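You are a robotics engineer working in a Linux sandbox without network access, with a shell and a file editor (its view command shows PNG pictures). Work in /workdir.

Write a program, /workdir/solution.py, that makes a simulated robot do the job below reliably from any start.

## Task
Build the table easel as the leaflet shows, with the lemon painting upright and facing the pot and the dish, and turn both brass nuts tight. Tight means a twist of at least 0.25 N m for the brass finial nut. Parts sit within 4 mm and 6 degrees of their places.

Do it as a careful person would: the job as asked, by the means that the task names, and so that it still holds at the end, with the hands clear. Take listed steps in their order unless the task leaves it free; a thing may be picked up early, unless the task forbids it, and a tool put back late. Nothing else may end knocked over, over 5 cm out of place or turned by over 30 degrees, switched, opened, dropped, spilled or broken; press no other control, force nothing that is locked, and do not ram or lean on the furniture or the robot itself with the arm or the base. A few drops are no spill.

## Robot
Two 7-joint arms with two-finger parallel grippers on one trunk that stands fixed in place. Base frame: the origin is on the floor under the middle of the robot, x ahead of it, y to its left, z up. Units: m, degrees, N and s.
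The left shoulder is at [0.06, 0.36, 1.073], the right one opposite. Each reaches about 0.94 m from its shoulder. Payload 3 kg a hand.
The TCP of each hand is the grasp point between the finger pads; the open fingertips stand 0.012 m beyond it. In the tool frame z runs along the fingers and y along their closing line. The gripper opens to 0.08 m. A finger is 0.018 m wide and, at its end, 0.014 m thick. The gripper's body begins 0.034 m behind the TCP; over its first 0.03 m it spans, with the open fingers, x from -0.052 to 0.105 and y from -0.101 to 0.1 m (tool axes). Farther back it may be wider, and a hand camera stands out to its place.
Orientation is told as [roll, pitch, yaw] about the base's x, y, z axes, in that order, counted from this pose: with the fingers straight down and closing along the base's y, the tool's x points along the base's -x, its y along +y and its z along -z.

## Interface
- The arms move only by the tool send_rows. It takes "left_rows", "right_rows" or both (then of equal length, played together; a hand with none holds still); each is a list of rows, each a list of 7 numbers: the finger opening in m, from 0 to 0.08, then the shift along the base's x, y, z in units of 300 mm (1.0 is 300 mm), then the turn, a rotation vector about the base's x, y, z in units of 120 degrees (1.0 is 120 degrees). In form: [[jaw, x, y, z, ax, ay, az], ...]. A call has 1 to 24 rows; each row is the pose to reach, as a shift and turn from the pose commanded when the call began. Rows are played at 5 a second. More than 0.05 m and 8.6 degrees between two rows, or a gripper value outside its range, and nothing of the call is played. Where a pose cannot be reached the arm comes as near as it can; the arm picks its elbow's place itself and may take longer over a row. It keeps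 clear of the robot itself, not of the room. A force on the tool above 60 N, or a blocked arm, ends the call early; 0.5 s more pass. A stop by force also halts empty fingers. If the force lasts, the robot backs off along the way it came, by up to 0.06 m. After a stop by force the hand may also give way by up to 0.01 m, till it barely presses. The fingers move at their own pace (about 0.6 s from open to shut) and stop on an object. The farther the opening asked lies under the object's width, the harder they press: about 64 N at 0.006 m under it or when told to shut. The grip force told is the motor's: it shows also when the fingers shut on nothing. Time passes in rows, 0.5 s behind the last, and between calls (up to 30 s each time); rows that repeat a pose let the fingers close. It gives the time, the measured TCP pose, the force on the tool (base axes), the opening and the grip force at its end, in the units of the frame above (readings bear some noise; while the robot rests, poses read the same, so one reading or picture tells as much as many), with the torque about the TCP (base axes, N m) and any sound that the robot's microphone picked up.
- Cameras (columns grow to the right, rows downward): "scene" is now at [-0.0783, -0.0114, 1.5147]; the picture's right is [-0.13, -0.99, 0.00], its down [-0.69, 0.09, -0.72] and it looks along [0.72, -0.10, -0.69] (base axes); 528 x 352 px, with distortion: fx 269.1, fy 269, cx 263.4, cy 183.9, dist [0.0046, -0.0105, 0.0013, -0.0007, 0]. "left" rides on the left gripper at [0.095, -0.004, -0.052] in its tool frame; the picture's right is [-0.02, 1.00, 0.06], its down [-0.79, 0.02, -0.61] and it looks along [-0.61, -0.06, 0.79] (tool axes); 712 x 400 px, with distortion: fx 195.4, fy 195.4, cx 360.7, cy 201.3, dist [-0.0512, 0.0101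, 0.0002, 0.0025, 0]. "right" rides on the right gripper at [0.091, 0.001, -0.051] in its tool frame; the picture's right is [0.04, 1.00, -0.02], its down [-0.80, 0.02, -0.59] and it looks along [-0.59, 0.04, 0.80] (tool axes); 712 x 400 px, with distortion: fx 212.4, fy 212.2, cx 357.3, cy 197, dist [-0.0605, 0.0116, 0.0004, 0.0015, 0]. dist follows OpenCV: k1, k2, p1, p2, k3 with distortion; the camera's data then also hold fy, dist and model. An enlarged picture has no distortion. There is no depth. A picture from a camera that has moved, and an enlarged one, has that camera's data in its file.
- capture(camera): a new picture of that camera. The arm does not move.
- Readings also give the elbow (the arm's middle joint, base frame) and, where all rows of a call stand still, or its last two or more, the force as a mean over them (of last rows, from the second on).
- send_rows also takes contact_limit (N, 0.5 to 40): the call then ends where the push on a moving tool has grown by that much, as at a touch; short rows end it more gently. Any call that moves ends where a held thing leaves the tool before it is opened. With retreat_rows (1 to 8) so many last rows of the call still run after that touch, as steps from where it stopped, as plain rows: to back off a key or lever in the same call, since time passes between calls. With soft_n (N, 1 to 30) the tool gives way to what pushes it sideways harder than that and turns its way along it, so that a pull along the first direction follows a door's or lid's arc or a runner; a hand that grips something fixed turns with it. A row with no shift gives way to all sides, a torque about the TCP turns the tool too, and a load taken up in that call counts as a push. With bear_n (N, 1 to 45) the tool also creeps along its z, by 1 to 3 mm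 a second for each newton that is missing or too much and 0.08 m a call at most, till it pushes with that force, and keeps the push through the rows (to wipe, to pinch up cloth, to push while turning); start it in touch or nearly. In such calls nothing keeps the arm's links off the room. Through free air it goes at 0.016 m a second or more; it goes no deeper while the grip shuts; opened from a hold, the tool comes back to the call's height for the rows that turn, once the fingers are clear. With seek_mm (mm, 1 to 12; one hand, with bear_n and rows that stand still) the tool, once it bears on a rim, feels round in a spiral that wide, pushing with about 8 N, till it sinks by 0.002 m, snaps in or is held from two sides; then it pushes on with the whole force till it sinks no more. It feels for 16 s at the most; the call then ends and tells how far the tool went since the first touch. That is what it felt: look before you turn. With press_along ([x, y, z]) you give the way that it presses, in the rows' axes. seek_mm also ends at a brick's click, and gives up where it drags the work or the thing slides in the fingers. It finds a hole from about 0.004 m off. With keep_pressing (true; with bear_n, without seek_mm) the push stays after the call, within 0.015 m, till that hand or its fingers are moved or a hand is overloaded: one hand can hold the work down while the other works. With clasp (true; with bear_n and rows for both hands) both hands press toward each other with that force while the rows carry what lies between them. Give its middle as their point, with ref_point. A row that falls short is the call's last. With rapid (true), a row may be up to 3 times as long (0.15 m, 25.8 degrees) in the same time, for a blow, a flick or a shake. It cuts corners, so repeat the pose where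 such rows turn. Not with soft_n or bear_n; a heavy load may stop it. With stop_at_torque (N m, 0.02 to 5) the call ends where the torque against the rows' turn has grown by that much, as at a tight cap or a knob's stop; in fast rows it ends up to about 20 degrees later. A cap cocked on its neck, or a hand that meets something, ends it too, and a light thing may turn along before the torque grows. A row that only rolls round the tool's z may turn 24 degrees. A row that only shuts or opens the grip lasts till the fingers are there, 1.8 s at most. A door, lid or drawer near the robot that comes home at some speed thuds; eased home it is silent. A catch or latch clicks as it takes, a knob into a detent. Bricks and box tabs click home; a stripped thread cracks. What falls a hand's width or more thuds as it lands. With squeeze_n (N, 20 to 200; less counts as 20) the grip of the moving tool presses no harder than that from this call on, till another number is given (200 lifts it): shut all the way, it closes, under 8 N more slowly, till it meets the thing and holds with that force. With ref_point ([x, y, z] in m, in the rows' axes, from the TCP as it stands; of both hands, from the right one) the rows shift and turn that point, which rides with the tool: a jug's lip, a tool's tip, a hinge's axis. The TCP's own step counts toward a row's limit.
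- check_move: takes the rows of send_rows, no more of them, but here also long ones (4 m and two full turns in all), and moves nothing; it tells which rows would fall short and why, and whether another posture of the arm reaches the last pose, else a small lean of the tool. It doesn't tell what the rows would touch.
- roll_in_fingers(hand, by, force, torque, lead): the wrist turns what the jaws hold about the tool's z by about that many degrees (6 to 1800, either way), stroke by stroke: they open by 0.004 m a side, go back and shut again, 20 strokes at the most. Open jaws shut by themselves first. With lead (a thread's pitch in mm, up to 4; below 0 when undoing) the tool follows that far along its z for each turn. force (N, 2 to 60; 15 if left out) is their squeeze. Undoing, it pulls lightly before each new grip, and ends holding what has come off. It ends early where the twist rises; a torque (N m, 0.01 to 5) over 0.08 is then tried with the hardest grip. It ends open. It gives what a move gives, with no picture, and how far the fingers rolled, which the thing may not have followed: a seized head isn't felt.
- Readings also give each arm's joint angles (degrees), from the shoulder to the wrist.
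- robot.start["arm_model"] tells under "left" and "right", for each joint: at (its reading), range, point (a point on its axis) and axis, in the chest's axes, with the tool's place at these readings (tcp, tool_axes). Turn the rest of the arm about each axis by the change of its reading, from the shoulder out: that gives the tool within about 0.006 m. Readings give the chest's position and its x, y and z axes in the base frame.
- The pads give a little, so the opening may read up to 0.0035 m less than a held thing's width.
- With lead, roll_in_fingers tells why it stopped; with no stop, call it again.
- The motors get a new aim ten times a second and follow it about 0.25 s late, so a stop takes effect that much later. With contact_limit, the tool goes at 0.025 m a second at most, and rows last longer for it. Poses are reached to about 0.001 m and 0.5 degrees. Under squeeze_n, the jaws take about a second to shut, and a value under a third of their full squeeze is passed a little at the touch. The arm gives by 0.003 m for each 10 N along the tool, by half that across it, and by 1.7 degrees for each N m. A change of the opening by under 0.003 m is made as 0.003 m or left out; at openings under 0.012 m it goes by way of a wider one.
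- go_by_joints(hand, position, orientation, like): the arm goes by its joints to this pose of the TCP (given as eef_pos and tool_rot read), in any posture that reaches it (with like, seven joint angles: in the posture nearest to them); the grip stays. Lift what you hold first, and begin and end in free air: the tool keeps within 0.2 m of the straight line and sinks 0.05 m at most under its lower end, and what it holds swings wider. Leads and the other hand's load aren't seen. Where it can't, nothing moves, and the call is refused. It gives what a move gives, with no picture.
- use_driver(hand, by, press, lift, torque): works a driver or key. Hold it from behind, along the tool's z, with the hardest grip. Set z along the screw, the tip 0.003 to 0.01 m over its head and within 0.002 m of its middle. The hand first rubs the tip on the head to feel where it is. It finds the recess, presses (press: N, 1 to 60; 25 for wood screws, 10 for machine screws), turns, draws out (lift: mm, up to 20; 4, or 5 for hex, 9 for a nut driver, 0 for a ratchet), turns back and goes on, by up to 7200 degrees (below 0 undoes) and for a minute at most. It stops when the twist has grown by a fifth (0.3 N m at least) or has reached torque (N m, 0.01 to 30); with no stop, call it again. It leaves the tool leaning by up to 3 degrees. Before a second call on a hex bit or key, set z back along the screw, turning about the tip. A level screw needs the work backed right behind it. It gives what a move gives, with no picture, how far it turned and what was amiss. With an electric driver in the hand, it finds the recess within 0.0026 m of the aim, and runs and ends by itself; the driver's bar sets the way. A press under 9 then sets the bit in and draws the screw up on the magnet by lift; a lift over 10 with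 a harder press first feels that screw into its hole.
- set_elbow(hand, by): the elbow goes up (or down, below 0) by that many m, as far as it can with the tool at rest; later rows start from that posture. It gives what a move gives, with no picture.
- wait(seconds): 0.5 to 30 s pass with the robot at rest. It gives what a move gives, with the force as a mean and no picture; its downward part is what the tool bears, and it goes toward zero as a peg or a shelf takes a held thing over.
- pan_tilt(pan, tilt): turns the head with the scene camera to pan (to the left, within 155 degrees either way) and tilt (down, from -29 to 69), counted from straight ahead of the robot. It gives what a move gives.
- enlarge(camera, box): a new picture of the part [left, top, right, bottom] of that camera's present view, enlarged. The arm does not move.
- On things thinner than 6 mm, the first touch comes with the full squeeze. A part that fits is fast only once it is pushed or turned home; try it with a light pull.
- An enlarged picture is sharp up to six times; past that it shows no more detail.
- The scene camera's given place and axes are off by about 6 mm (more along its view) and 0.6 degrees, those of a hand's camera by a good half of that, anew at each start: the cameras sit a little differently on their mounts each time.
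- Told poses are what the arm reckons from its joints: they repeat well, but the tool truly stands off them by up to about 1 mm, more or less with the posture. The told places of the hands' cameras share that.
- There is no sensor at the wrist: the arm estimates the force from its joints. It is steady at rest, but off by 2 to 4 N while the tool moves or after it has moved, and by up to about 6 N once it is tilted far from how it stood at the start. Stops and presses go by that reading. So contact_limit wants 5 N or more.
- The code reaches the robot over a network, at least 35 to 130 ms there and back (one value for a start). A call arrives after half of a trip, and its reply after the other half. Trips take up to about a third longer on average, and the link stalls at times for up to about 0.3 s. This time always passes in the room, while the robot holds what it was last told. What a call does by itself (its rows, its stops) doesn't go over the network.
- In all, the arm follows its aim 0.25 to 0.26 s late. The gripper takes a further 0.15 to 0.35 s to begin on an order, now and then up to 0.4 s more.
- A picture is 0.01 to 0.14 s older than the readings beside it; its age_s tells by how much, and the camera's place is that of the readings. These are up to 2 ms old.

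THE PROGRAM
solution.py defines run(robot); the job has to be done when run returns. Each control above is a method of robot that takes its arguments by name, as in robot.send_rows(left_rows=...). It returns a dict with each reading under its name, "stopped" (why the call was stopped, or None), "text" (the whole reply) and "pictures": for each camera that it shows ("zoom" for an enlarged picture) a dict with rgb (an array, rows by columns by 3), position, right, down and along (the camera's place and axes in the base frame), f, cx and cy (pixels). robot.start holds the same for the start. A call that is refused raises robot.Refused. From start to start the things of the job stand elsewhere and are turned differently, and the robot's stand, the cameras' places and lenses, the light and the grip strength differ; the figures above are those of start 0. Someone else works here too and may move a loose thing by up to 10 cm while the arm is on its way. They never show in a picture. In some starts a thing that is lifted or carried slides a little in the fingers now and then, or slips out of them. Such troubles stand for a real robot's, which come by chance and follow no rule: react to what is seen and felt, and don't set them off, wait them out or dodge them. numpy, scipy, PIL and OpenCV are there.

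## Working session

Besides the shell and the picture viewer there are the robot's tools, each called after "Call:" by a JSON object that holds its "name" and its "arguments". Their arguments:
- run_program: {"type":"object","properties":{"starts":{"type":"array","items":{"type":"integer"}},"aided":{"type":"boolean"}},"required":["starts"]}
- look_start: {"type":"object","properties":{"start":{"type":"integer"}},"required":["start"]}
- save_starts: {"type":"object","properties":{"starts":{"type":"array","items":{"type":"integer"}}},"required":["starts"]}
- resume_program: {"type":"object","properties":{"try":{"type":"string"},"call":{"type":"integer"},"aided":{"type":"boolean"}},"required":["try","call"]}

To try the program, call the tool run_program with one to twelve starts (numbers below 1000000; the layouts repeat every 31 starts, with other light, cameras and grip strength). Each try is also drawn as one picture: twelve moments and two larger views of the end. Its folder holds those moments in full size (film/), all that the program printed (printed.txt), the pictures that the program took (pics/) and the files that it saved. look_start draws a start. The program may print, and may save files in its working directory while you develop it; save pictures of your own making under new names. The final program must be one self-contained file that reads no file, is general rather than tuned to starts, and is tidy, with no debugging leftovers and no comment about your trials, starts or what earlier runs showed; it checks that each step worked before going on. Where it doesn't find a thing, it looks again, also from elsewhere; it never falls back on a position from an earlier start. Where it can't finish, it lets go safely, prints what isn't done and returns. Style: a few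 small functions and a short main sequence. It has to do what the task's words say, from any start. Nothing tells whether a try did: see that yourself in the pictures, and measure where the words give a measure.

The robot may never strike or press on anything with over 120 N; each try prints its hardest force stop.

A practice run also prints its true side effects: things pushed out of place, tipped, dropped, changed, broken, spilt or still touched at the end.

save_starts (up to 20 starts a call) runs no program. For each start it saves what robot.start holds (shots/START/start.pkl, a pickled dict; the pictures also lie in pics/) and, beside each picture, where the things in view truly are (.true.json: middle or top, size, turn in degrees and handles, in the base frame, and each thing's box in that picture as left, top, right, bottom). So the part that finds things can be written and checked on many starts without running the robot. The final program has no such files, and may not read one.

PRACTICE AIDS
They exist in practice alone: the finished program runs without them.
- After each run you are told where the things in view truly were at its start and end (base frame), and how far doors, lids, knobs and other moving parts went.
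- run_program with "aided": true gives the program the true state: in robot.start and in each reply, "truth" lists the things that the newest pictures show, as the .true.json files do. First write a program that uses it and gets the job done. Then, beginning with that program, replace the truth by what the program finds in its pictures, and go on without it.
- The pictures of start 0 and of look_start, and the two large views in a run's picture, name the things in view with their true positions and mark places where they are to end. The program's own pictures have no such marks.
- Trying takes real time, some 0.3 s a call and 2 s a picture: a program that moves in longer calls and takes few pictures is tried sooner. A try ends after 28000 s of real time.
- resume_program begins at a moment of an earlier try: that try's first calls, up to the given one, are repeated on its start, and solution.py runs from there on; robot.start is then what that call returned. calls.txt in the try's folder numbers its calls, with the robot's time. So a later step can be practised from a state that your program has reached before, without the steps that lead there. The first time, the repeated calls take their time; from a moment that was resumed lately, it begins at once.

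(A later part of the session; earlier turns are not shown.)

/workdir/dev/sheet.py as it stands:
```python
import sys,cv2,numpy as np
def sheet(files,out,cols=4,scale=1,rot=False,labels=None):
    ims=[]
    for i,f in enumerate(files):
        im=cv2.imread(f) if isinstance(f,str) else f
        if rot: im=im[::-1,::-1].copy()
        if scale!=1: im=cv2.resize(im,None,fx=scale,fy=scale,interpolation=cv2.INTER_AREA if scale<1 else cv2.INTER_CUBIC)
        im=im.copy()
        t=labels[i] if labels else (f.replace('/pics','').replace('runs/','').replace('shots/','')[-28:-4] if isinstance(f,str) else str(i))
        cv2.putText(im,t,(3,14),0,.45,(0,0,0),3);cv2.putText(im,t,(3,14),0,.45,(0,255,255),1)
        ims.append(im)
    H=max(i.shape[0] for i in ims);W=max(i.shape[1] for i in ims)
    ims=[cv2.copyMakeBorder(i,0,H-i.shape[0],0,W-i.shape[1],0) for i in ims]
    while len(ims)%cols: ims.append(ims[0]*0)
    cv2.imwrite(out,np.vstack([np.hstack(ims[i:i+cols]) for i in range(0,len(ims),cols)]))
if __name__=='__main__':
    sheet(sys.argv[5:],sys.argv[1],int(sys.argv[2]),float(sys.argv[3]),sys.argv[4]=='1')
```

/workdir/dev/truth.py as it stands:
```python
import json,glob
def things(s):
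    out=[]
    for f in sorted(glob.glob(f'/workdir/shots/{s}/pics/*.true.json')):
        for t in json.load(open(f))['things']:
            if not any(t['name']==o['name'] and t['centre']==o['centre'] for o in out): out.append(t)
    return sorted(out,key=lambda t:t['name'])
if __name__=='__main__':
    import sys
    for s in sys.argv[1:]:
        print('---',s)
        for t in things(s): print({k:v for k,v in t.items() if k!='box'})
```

```bash
cd /workdir && cat dev/lib.py dev/dbg.py dev/s1.py dev/p1.py
```

```text
import glob,json,sys,os,pickle,time
sys.path.insert(0,'/workdir/dev')
from sheet import sheet
from truth import things
for f in sorted(glob.glob('/workdir/src/[a-z]_*.py')): exec(compile(open(f).read(),f,'exec'))
np.set_printoptions(precision=2,suppress=True,linewidth=170)
def loadpic(f):
    p=json.load(open(f[:-4]+'.json')); p['rgb']=cv2.imread(f)[:,:,::-1]; return p
def zooms(run): return sorted(glob.glob(f'/workdir/runs/{run}/pics/*zoom.png'),key=lambda f:int(os.path.basename(f).split('_')[0]))
def draw(view,bodies,others=(),k=1):
    im=np.clip(view.rgb[:,:,::-1],0,255).astype(np.uint8).copy()
    if k!=1: im=cv2.resize(im,None,fx=k,fy=k,interpolation=cv2.INTER_CUBIC)
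    for j,b in enumerate(bodies):
        _,px,n,_=b.outline(view,[*bodies,*others])
        for p in px: cv2.circle(im,tuple(np.rint(((p+.5)*k-.5)*8).astype(int)),9,[(0,255,0),(255,0,255),(255,255,0),(0,0,255)][j%4],-1,cv2.LINE_AA,3)
    return im if view.camera=='scene' else im[::-1,::-1].copy()
def TT(s):
    T={}
    for t in things(s%31): T.setdefault(t['name'],[]).append(t)
    return T
import pickle,time,sys
np.set_printoptions(precision=2,suppress=True,linewidth=170)
LOG=open('log.txt','w',buffering=1)
def log(*a): print(*a,file=LOG)
NP=[0]
def draw(view,bodies,others=(),tag=''):
    im=np.clip(view.rgb[:,:,::-1],0,255).astype(np.uint8).copy()
    for j,b in enumerate(bodies):
        _,px,n,_=b.outline(view,[*bodies,*others])
        for p in px: cv2.circle(im,tuple(np.rint(p*8).astype(int)),8,[(0,255,0),(255,0,255),(255,255,0),(0,0,255)][j%4],-1,cv2.LINE_AA,3)
    NP[0]+=1; cv2.imwrite(f'd{NP[0]:03d}_{tag}.jpg',im if view.camera=='scene' else im[::-1,::-1])
def extra(o): return [l for l in o['text'].split('\n') if not l.startswith(('left_','right_','time','chest','head','stops so','left joints','right joints','taken')) and 'times; it has' not in l]
def show(h,tag=''):
    l=h.readings;n=h.name; log(tag,'t',l['time'],at(h.pose)*1000,l[n+'_tool_rot'],'F',l[n+'_ft_force'],'T',l[n+'_torque'],'w',l[n+'_width'],l[n+'_grasp_force'],extra(l) or '')
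def truths(o,T=None):
    N={}
    for t in o.get('truth',[]): N.setdefault(t['name'],[]).append(t)
    return {**(T or {}),**N}
from lib import *
import types
NAME={'base':'easel base','upright':'easel upright','brace':'easel brace','peg':'ledge peg','ledge':'easel ledge','painting':'lemon painting','clamp':'dark clamp bar','rail':'easel head rail','pot':'blue water pot','dish':'white paint dish','nut':'brass finial nut'}
class Cam:
    def __init__(s,n): s.name=n; s.mount=np.eye(4)
def load(run):
    C={n:Cam(n) for n in ('scene','left','right')}
    return [View(loadpic(f),C[n]) for f,n in zip(zooms(run),['scene']*2+['left']*2+['right']*2+['left']*2+['right']*2)]
def truth(run):
    T={}
    for tr in pickle.load(open(f'/workdir/runs/{run}/truth.pkl','rb')):
        for t in tr or []:
            l=T.setdefault(t['name'],[])
            if not any(o['centre']==t['centre'] for o in l): l.append(t)
    return T
def compare(B,T,vs):
    out=[]
    for b in B.things:
        a=agreement(b,vs,B.things); s=f'{b.kind[:3]}{a*100:.0f}'
        if NAME.get(b.kind) in T:
            t=min(T[NAME[b.kind]],key=lambda t:np.linalg.norm(b.middle()-t['centre'])); d=np.linalg.norm((b.middle()-t['centre'])[:2])*1000
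            e=min(abs(wrap(yaw_of(b.pose)+x-t['yaw'])) for x in GRIPS.get(b.kind,[[0]])[0]) if b.kind not in('pot','dish','nut') else 0
            if d>4 or e>3: s+=f'[{d:.0f}mm {e:.0f}d]'
        out.append(s)
    return ' '.join(out)
if __name__=='__main__':
  for s in sys.argv[1:]:
    run=os.path.basename(glob.glob(f'/workdir/runs/011*start{s}')[0]); vs=load(run); T=truth(run); t0=time.time()
    B=Bench.__new__(Bench); B.things,B.missing,B.fitted,B.level,B.scale=[],list(KIT),{},.74,.965e-3
    find_base(B,vs); find_room(B,vs)
    for k in KIT: find(B,k,vs)
    print(s,round(time.time()-t0),compare(B,T,vs),B.missing,B.the('table').local(B.the('leaflet').point())[:2].round(),[B.the('rack').local(b.point()).round().tolist() for b in B.things if b.kind in IN_RACK][::2])
from lib import *
NAME={'base':'easel base','upright':'easel upright','brace':'easel brace','peg':'ledge peg','ledge':'easel ledge','painting':'lemon painting','clamp':'dark clamp bar','rail':'easel head rail','pot':'blue water pot','dish':'white paint dish','nut':'brass finial nut'}
class R0:
    def __init__(s,st): s.start=st
    def capture(s,camera): return s.start
st=pickle.load(open(f'/workdir/shots/0/start.pkl','rb')); H=[Hand(R0(st),n,dict(st)) for n in ('left','right')]
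def world(s):
    T=TT(s); sc=T['easel base'][0]['size'][0]/210; z=T['easel base'][0]['centre'][2]-13*sc; B=[Body('table',shift(.5,-.48,z),MM)]
    for k,n in NAME.items():
        for t in T.get(n,[]):
            b=Body(k,upright_at(t['centre'],t['yaw']),sc); b.pose=b.frame(*-b.shape.middle); b.pose[2,3]=z+sc*{'base':26,'upright':5,'brace':30,'peg':4,'painting':4}.get(k,0); B.append(b)
    U=[b for b in B if b.kind=='upright']; d=U[0].point()-U[1].point(); d*=-np.sign(d[1]); p=(U[0].point()+U[1].point())/2; p[2]=z
    B.append(Body('rack',upright_at(p,np.degrees(np.arctan2(d[1],d[0])))@shift(0,-33*sc),sc))
    B.append(Body('stand',[b for b in B if b.kind=='painting'][0].frame(0,0,-4),sc))
    ys=[b.point()[1] for b in B[1:]]; B[0].pose[1,3]=min(ys)-.075; B[0].pose[0,3]=min(b.point()[0] for b in B[1:])-.06
    return B
def desc(h,part):
    if not h: return 'NONE'
    hand,g,p=h; c=coordinates(hand,p@g); return f"{hand.name[0]} h{c[3]:.0f} l{np.linalg.norm(c[4:]):.0f} {','.join(f'{x:.0f}' for x in at(g)/part.scale)}"
if __name__=='__main__':
  for s in range(31):
    B=world(s); out=[];t0=time.time()
    B=[b for b in B if b.kind!='base']
    for k in list(NAME)[1:]:
        for b in [b for b in B if b.kind==k]:
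            S=Site(b.pose,[o for o in B if o is not b]); h=best_hold(H,b,grips_of(b),S,S)
            if not h or tilt_of(h[1]@DOWN)>12 or abs(h[1][0,3])>.001: out.append(k+':'+desc(h,b))
        B=[b for b in B if b.kind!=k]
    print(s,round(time.time()-t0,1),' | '.join(out))
```

```bash
cd /workdir; cat dev/e6.py dev/e7.py dev/c7.py dev/c8.py dev/c9.py dev/sheet.py dev/truth.py; ls runs
```

```text
def look(robot,name,lens,told,points,margin=.0):
    local = at(inv(told), np.atleast_2d(points))
    depth = np.maximum(local[:, 2:], 0.03)
    flat = np.clip(np.vstack([(local[:, :2] + sign * margin) / depth for sign in (-1, 1)]), -1.6, 1.6)
    square = (flat ** 2).sum(1, keepdims=True)
    k1, k2 = lens['dist'][:2]
    pixels = flat * (1 + k1 * square + k2 * square ** 2) * lens['f'] + [lens['cx'], lens['cy']]
    size = np.array(lens['rgb'].shape[1::-1]) - 1
    low, high = np.clip(pixels.min(0), 0, size), np.clip(pixels.max(0), 0, size)
    half = size / 2 * np.clip(((high - low) / size).max(), 1 / 6, 1)
    middle = np.clip((low + high) / 2, half, size - half)
    return robot.enlarge(camera=name, box=np.r_[middle - half, middle + half].tolist())
def run(robot):
    rd=dict(robot.start); L,R=Hand(robot,'left',rd),Hand(robot,'right',rd); TR=[]
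    for h in (L,R):
        h.move(shift(0,0,.1)@h.aim,45); h.move(tool_pose([.42,.27*h.side,1.27]),45)
    o=robot.pan_tilt(pan=0,tilt=43); log(o.keys(),o['pictures'].keys())
    sc=o['pictures'].get('scene') or robot.capture(camera='scene')['pictures']['scene']
    tiles=[np.c_[rect(.55,.62,.75,y),[.74]*4] for y in (.28,-.26)]
    for t in tiles: TR.append(look(robot,'scene',sc,View(sc,'scene').told,t).get('truth'))
    for h in (L,R):
        for t in tiles: TR.append(look(robot,h.name,h.lens,h.pose@h.camera,t).get('truth'))
    TR.append(robot.capture(camera='scene').get('truth'))
    for h in (L,R):
        h.move(tool_pose([.74,.25*h.side,1.2],-90*h.side,X*10*h.side),45,8,rest=1)
        for t in tiles: TR.append(look(robot,h.name,h.lens,h.pose@h.camera,t).get('truth'))
        TR.append(robot.capture(camera=h.name).get('truth')); show(h)
        h.move(tool_pose([.42,.27*h.side,1.27]),45,8)
    pickle.dump(TR,open('truth.pkl','wb'))
    R.move(tool_pose([.95,-.27,1.27]),45); log(rd['text']); log([k for k in rd])
def run(robot):
    rd=dict(robot.start); L,R=Hand(robot,'left',rd),Hand(robot,'right',rd)
    for h in (L,R): h.move(shift(0,0,.1)@h.aim,45); h.move(h.home,45)
    T=truths(robot.capture(camera='right')); sc=T['easel base'][0]['size'][0]/210
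    for t in T['easel upright']:
        up=Body('upright',upright_at([*t['centre'][:2],t['foot_top_z'][0]],t['yaw']),sc)
        for lean in (45,50,55,60,65):
          for dz in (0,.035):
            p=shift(0,0,dz)@up.frame(0,0,186)@turn(Z*270)@turn(-Y*lean)@DOWN; w,_=R.wrist(p)
            o=robot.check_move(right_rows=[[.08,*(step_to(R.aim,p)/np.repeat([.3,120],3)).tolist()]]); log(lean,dz,round(np.linalg.norm(w-R.shoulder),4),o['text'][-120:])
    t=T['easel brace'][1]; br=Body('brace',upright_at([*t['centre'][:2],t['foot_top_z'][0]+10*sc],t['yaw']),sc)
    g=br.frame(0,-12,33)@turn(Z*90)@turn(-Y*35)@DOWN
    R.jaw=.03; R.move(shift(-.1,0,.1)@g,30); R.move(g@BACK); R.move(g); R.open(0); show(R,'shut')
    for i in range(8): log(R.play([shift(-.002,0,0)@R.aim]*3)); show(R,'drag')
    R.open(.03); R.move(R.aim@BACK); log(truths(robot.capture(camera='right'))['easel brace'])
    R.move(shift(-.1,0,.1)@R.aim); 
    L.jaw=.04;R.jaw=.06
    L.move(tool_pose([.65,.025,.98],-90),40); R.move(tool_pose([.65,-.25,.98],90,X*45),30)
    for y in (-.16,-.13,-.11,-.1,-.09,-.08,-.07,-.06):
        a=R.play(between(R.aim,tool_pose([.65,y,.98],90,X*45),10,5)); show(R,y)
        if a: break
from lib import *
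CELL=.002
GRID=np.stack(np.meshgrid(np.arange(.40,1.12,CELL),np.arange(-.6,.66,CELL),indexing='ij'),2)
def level(z): return np.dstack([GRID,np.full(GRID.shape[:2],z)])
def clutter(view,z):
    """How unlike the bare table each pixel looks, from 0 to 1."""
    tone=np.log(view.rgb+8)@np.array([[1,0,-1],[-.5,1,-.5],[1/3,1/3,1/3]],np.float32).T
    px=np.stack(np.meshgrid(*map(np.arange,view.size)),2)
    u,v=(px/view.size-.5).transpose(2,0,1)
    terms=np.stack([u*0+1,u,v,u*u,u*v,v*v],2)
    t,T=tone[::6,::6].reshape(-1,3),terms[::6,::6].reshape(-1,6)
    bare=np.abs(t[:,0]-np.percentile(t[:,0],20))<.12
    for _ in range(6):
        fit=np.linalg.solve(T[bare].T@T[bare]+np.diag([0,1,1,1,1,1])*.5,T[bare].T@t[bare])
        bare=np.linalg.norm((t-T@fit)/[.1,.06,.3],axis=1)<1
    d=tone-terms@fit
    d[...,2]=np.maximum(d[...,2],-.3*d[...,2])
    return np.clip(np.linalg.norm(d/[.3,.2,.6],axis=2)*2-1,0,1).astype(np.float32)
def load(run):
    names=['scene']*2+['left']*2+['right']*2+['left']*2+['right']*2
    return [View(loadpic(f),n) for f,n in zip(zooms(run),names)]
def truth(run):
    T={}
    for tr in pickle.load(open(f'/workdir/runs/{run}/truth.pkl','rb')):
        for t in tr or []:
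            l=T.setdefault(t['name'],[])
            if not any(o['centre']==t['centre'] for o in l): l.append(t)
    return T
def hull(views,z):
    P=level(z); m=np.ones(GRID.shape[:2],np.float32)
    for v in views: m=np.minimum(m,np.where(v.shows(P),v.colours(v.project(P),v.fg),1))
    return m
if __name__=='__main__':
    ims=[]
    for s in range(93,105):
        run=f'011_start{s}'; vs=load(run); z=truth(run)['easel base'][0]['foot_top_z'][0]
        t0=time.time()
        for v in vs: v.fg=clutter(v,z)
        ims.append(cv2.cvtColor((hull(vs,z+.004)[::-1,::-1]*255).astype(np.uint8),8)); print(time.time()-t0)
    sheet(ims,'/workdir/dev/s.png',3,1)
from c7 import *
AREA=rect(.56,1.1,.74,.02)
NAME={'base':'easel base','upright':'easel upright','brace':'easel brace','peg':'ledge peg','ledge':'easel ledge','painting':'lemon painting','clamp':'dark clamp bar','rail':'easel head rail','pot':'blue water pot','dish':'white paint dish','nut':'brass finial nut','stand':'slotted block','rack':'parts block'}
def mid(b): c=b.shape.corners; return b.point(*(c.min(0)+c.max(0))/2)
def calib(vs):
    C=candidates(Body('base',shift(0,0,.765),.965e-3),vs[:2],AREA,3,3)
    B=[]
    for p in C:
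        b=Body('base',p,.965e-3).doubt([12,12,10],[.05,.05,2]); search(b,vs[2:]); search(b.doubt(3,[.05,.05,1]),vs[2:]); B.append((agreement(b,vs[2:]),b))
    a,b=max(B,key=lambda x:x[0]); M={c:np.eye(4) for c in ('left','right','scene')}
    refine([b.doubt(5,[.05,.05,2])],vs[2:],(),M,(10,8,6,4,3,2))
    c=b.copy().doubt([10,10,5],[.3,.3,.6]); search(c,vs[:2]); M['scene']=inv(vs[0].told)@b.pose@inv(c.pose)@vs[0].told
    for v in vs[:2]: v.pose=v.told@M['scene']
    refine([b.doubt(5,[.05,.05,2])],vs,(),M)
    return b,M,[round(x[0],2) for x in B]
if __name__=='__main__':
  for s in range(93,105):
    run=f'011_start{s}'; vs=load(run); T=truth(run); t=T['easel base'][0]; t0=time.time()
    b,M,a=calib(vs); z=b.point(0,0,-26)[2]
    print(s,a,round(agreement(b,vs),2),(mid(b)-t['centre'])*1000,round(b.scale*210,4),t['size'][0],round(time.time()-t0,1))
    for k in ('rack','painting','stand','ledge','clamp','rail','dish','pot','nut','peg'):
        t0=time.time();C=candidates(Body(k,shift(0,0,z+(4*b.scale if k=='peg' else 0)),b.scale),vs,AREA,8); t1=time.time();out=[]
        for p in C:
            o=Body(k,p,b.scale).doubt([1.5,1.5,.3],[.1,.1,3]); search(o,vs,[b]); d=min([np.linalg.norm(mid(o)-t['centre']) for t in T.get(NAME[k],[])]+[1])
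            out.append(f"{agreement(o,vs,[b]):.2f}{'*' if d<.009 else ''}")
        if s<97: print('  ',k,*out,round(t1-t0,1),round(time.time()-t1,1))
    if s>=95: break
from c8 import *
def undist(p):
    K=np.array([[p['f'],0,p['cx']],[0,p['fy'],p['cy']],[0,0,1]]); q=dict(p); q['rgb']=cv2.undistort(np.ascontiguousarray(p['rgb']),K,np.array(p['dist'],float)); return q
S=Shape(); S.edge(X*0,X*400,Z,-Y); S.edge(X*0,Y*400,Z,-X); SHAPES['table']=S
def setup(s):
    run=f'011_start{s}'; vs=load(run); T=truth(run); t=T['easel base'][0]
    b,M,a=calib(vs); b.pose[2,3]=t['foot_top_z'][1]; 
    refine([b.doubt([5,5,.05],[.05,.05,2])],vs,(),M,(10,8,6,4,3,2));z=b.point(0,0,-26)[2]
    C=candidates(Body('table',shift(0,0,z),MM),vs,rect(.3,.5,.5,-.42),3,3)
    o=Body('table',C[0],MM).doubt([3,3,.1],[.01,.01,1]); search(o,vs); print(s,round(agreement(o,vs),2),at(o.pose)*1000,yaw_of(o.pose))
    return run,vs,b,M,o
if __name__=='__main__':
  ims=[]
  for s in (99,93):
    run,vs,b,M,o=setup(s)
    V=[View(undist(loadpic(f'/workdir/runs/{run}/pics/{n}_{c}.png')),c,M[c]) for n,c in (('014','scene'),('000','right'),('018','left'),('024','right'))]
    pickle.dump((o.pose,[(v.pose,v.focal,v.centre) for v in V]),open(f'/tmp/room{s}.pkl','wb'))
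    for v in V:
        im=np.clip(v.rgb[:,:,::-1],0,255).astype(np.uint8).copy()
        for x in range(0,712,50):
            for y in range(0,400,50): cv2.circle(im,(x,y),2 if x%100==0 and y%100==0 else 1,(0,255,0),-1)
        ims.append(im)
  sheet(ims,'s.png',2,1.25)
import sys,cv2,numpy as np
def sheet(files,out,cols=4,scale=1,rot=False,labels=None):
    ims=[]
    for i,f in enumerate(files):
        im=cv2.imread(f) if isinstance(f,str) else f
        if rot: im=im[::-1,::-1].copy()
        if scale!=1: im=cv2.resize(im,None,fx=scale,fy=scale,interpolation=cv2.INTER_AREA if scale<1 else cv2.INTER_CUBIC)
        im=im.copy()
        t=labels[i] if labels else (f.replace('/pics','').replace('runs/','').replace('shots/','')[-28:-4] if isinstance(f,str) else str(i))
        cv2.putText(im,t,(3,14),0,.45,(0,0,0),3);cv2.putText(im,t,(3,14),0,.45,(0,255,255),1)
        ims.append(im)
    H=max(i.shape[0] for i in ims);W=max(i.shape[1] for i in ims)
    ims=[cv2.copyMakeBorder(i,0,H-i.shape[0],0,W-i.shape[1],0) for i in ims]
    while len(ims)%cols: ims.append(ims[0]*0)
    cv2.imwrite(out,np.vstack([np.hstack(ims[i:i+cols]) for i in range(0,len(ims),cols)]))
if __name__=='__main__':
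    sheet(sys.argv[5:],sys.argv[1],int(sys.argv[2]),float(sys.argv[3]),sys.argv[4]=='1')
import json,glob
def things(s):
    out=[]
    for f in sorted(glob.glob(f'/workdir/shots/{s}/pics/*.true.json')):
        for t in json.load(open(f))['things']:
            if not any(t['name']==o['name'] and t['centre']==o['centre'] for o in out): out.append(t)
    return sorted(out,key=lambda t:t['name'])
if __name__=='__main__':
    import sys
    for s in sys.argv[1:]:
        print('---',s)
        for t in things(s): print({k:v for k,v in t.items() if k!='box'})
002_start1
004_start2
005_start2
007_start2
007_start21
008_start21
009_start21
010_start21
011_start100
011_start101
011_start102
011_start103
011_start104
011_start93
011_start94
011_start95
011_start96
011_start97
011_start98
011_start99
012_start103
```

View /workdir/start0/pics/000_scene.png

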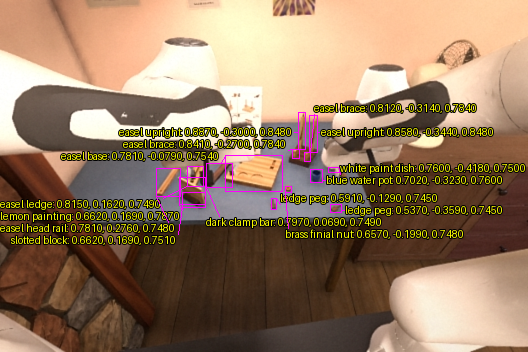

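```bash
cd /workdir && ls runs/011_start93/pics runs/010_start21 runs/010_start21/pics runs/009_start21 runs/008_start21 runs/005_start2/pics | head -150; cd dev && python sheet.py s.png 2 1 0 $(ls ../runs/011_start93/pics/*zoom.png | head -4)
```

```text
runs/005_start2/pics:
000_left.json
000_left.png
000_right.json
000_right.png
000_scene.json
000_scene.png
003_left.json
003_left.png
004_zoom.json
004_zoom.png
005_zoom.json
005_zoom.png
006_zoom.json
006_zoom.png
007_zoom.json
007_zoom.png
008_zoom.json
008_zoom.png
009_zoom.json
009_zoom.png
010_zoom.json
010_zoom.png
013_left.json
013_left.png
014_zoom.json
014_zoom.png
015_zoom.json
015_zoom.png
016_zoom.json
016_zoom.png
018_left.json
018_left.png
019_zoom.json
019_zoom.png
023_right.json
023_right.png
024_zoom.json
024_zoom.png
025_zoom.json
025_zoom.png
026_zoom.json
026_zoom.png
027_zoom.json
027_zoom.png
030_right.json
030_right.png
031_zoom.json
031_zoom.png
032_zoom.json
032_zoom.png
033_zoom.json
033_zoom.png
034_zoom.json
034_zoom.png
035_zoom.json
035_zoom.png
036_zoom.json
036_zoom.png

runs/008_start21:
calls.txt
d001_up.jpg
d002_held.jpg
d003_held.jpg
d004_held.jpg
d005_held.jpg
d006_held.jpg
d007_held.jpg
d008_in.jpg
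film
film.png
log.txt
pics
printed.txt
solution.py

runs/009_start21:
calls.txt
film
film.png
hand.pkl
log.txt
pics
printed.txt
solution.py

runs/010_start21:
calls.txt
film
film.png
hand.pkl
log.txt
pics
printed.txt
solution.py

runs/010_start21/pics:
000_left.json
000_left.png
000_right.json
000_right.png
000_scene.json
000_scene.png
005_zoom.json
005_zoom.png
009_zoom.json
009_zoom.png
013_zoom.json
013_zoom.png
021_scene.json
021_scene.png

runs/011_start93/pics:
000_left.json
000_left.png
000_right.json
000_right.png
000_scene.json
000_scene.png
007_scene.json
007_scene.png
008_zoom.json
008_zoom.png
009_zoom.json
009_zoom.png
010_zoom.json
010_zoom.png
011_zoom.json
011_zoom.png
012_zoom.json
012_zoom.png
013_zoom.json
013_zoom.png
014_scene.json
014_scene.png
016_zoom.json
016_zoom.png
017_zoom.json
017_zoom.png
018_left.json
018_left.png
022_zoom.json
022_zoom.png
023_zoom.json
023_zoom.png
024_right.json
024_right.png
```

View /workdir/dev/s.png

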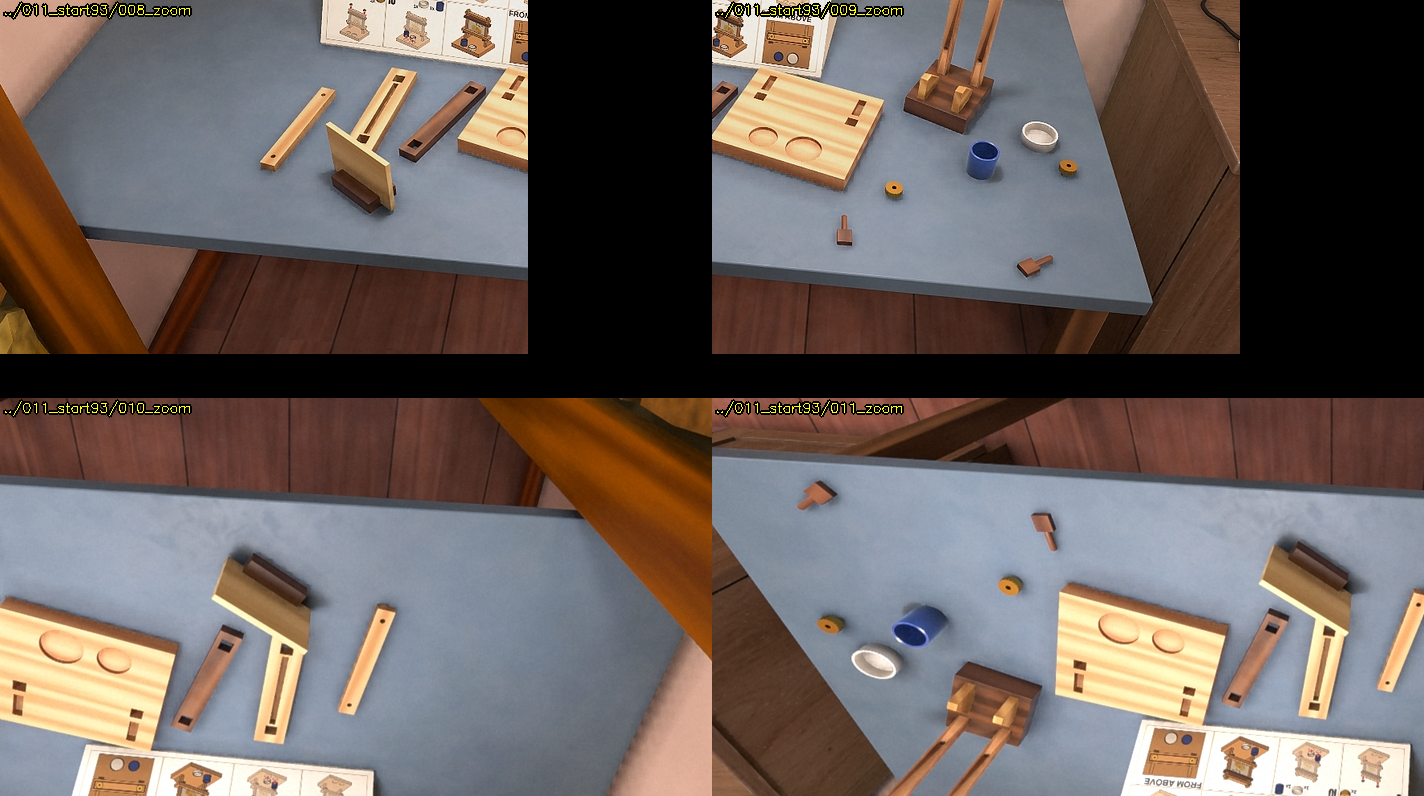

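```bash
cd /workdir/dev && ls ../runs/002_start1/pics ../runs/004_start2/pics ../runs/007_start2/pics | grep png | tr '\n' ' '; python sheet.py s.png 4 0.5 1 $(ls ../runs/005_start2/pics/*zoom.png)
```

```text
000_left.png 000_right.png 000_scene.png 000_left.png 000_right.png 000_scene.png 005_scene.png 006_zoom.png 007_zoom.png 008_zoom.png 009_zoom.png 011_right.png 012_zoom.png 000_left.png 000_right.png 000_scene.png 006_zoom.png 010_zoom.png 015_zoom.png 020_zoom.png 024_zoom.png 029_zoom.png 034_zoom.png 038_zoom.png 043_zoom.png 048_zoom.png 053_zoom.png 057_zoom.png 059_zoom.png 060_zoom.png 062_zoom.png 063_zoom.png 064_zoom.png 072_zoom.png 076_zoom.png 081_zoom.png 086_zoom.png 090_zoom.png 095_zoom.png 100_zoom.png 104_zoom.png 109_zoom.png 114_zoom.png 119_zoom.png 121_zoom.png 124_zoom.png 126_zoom.png 131_scene.png 132_zoom.png 133_zoom.png 
```

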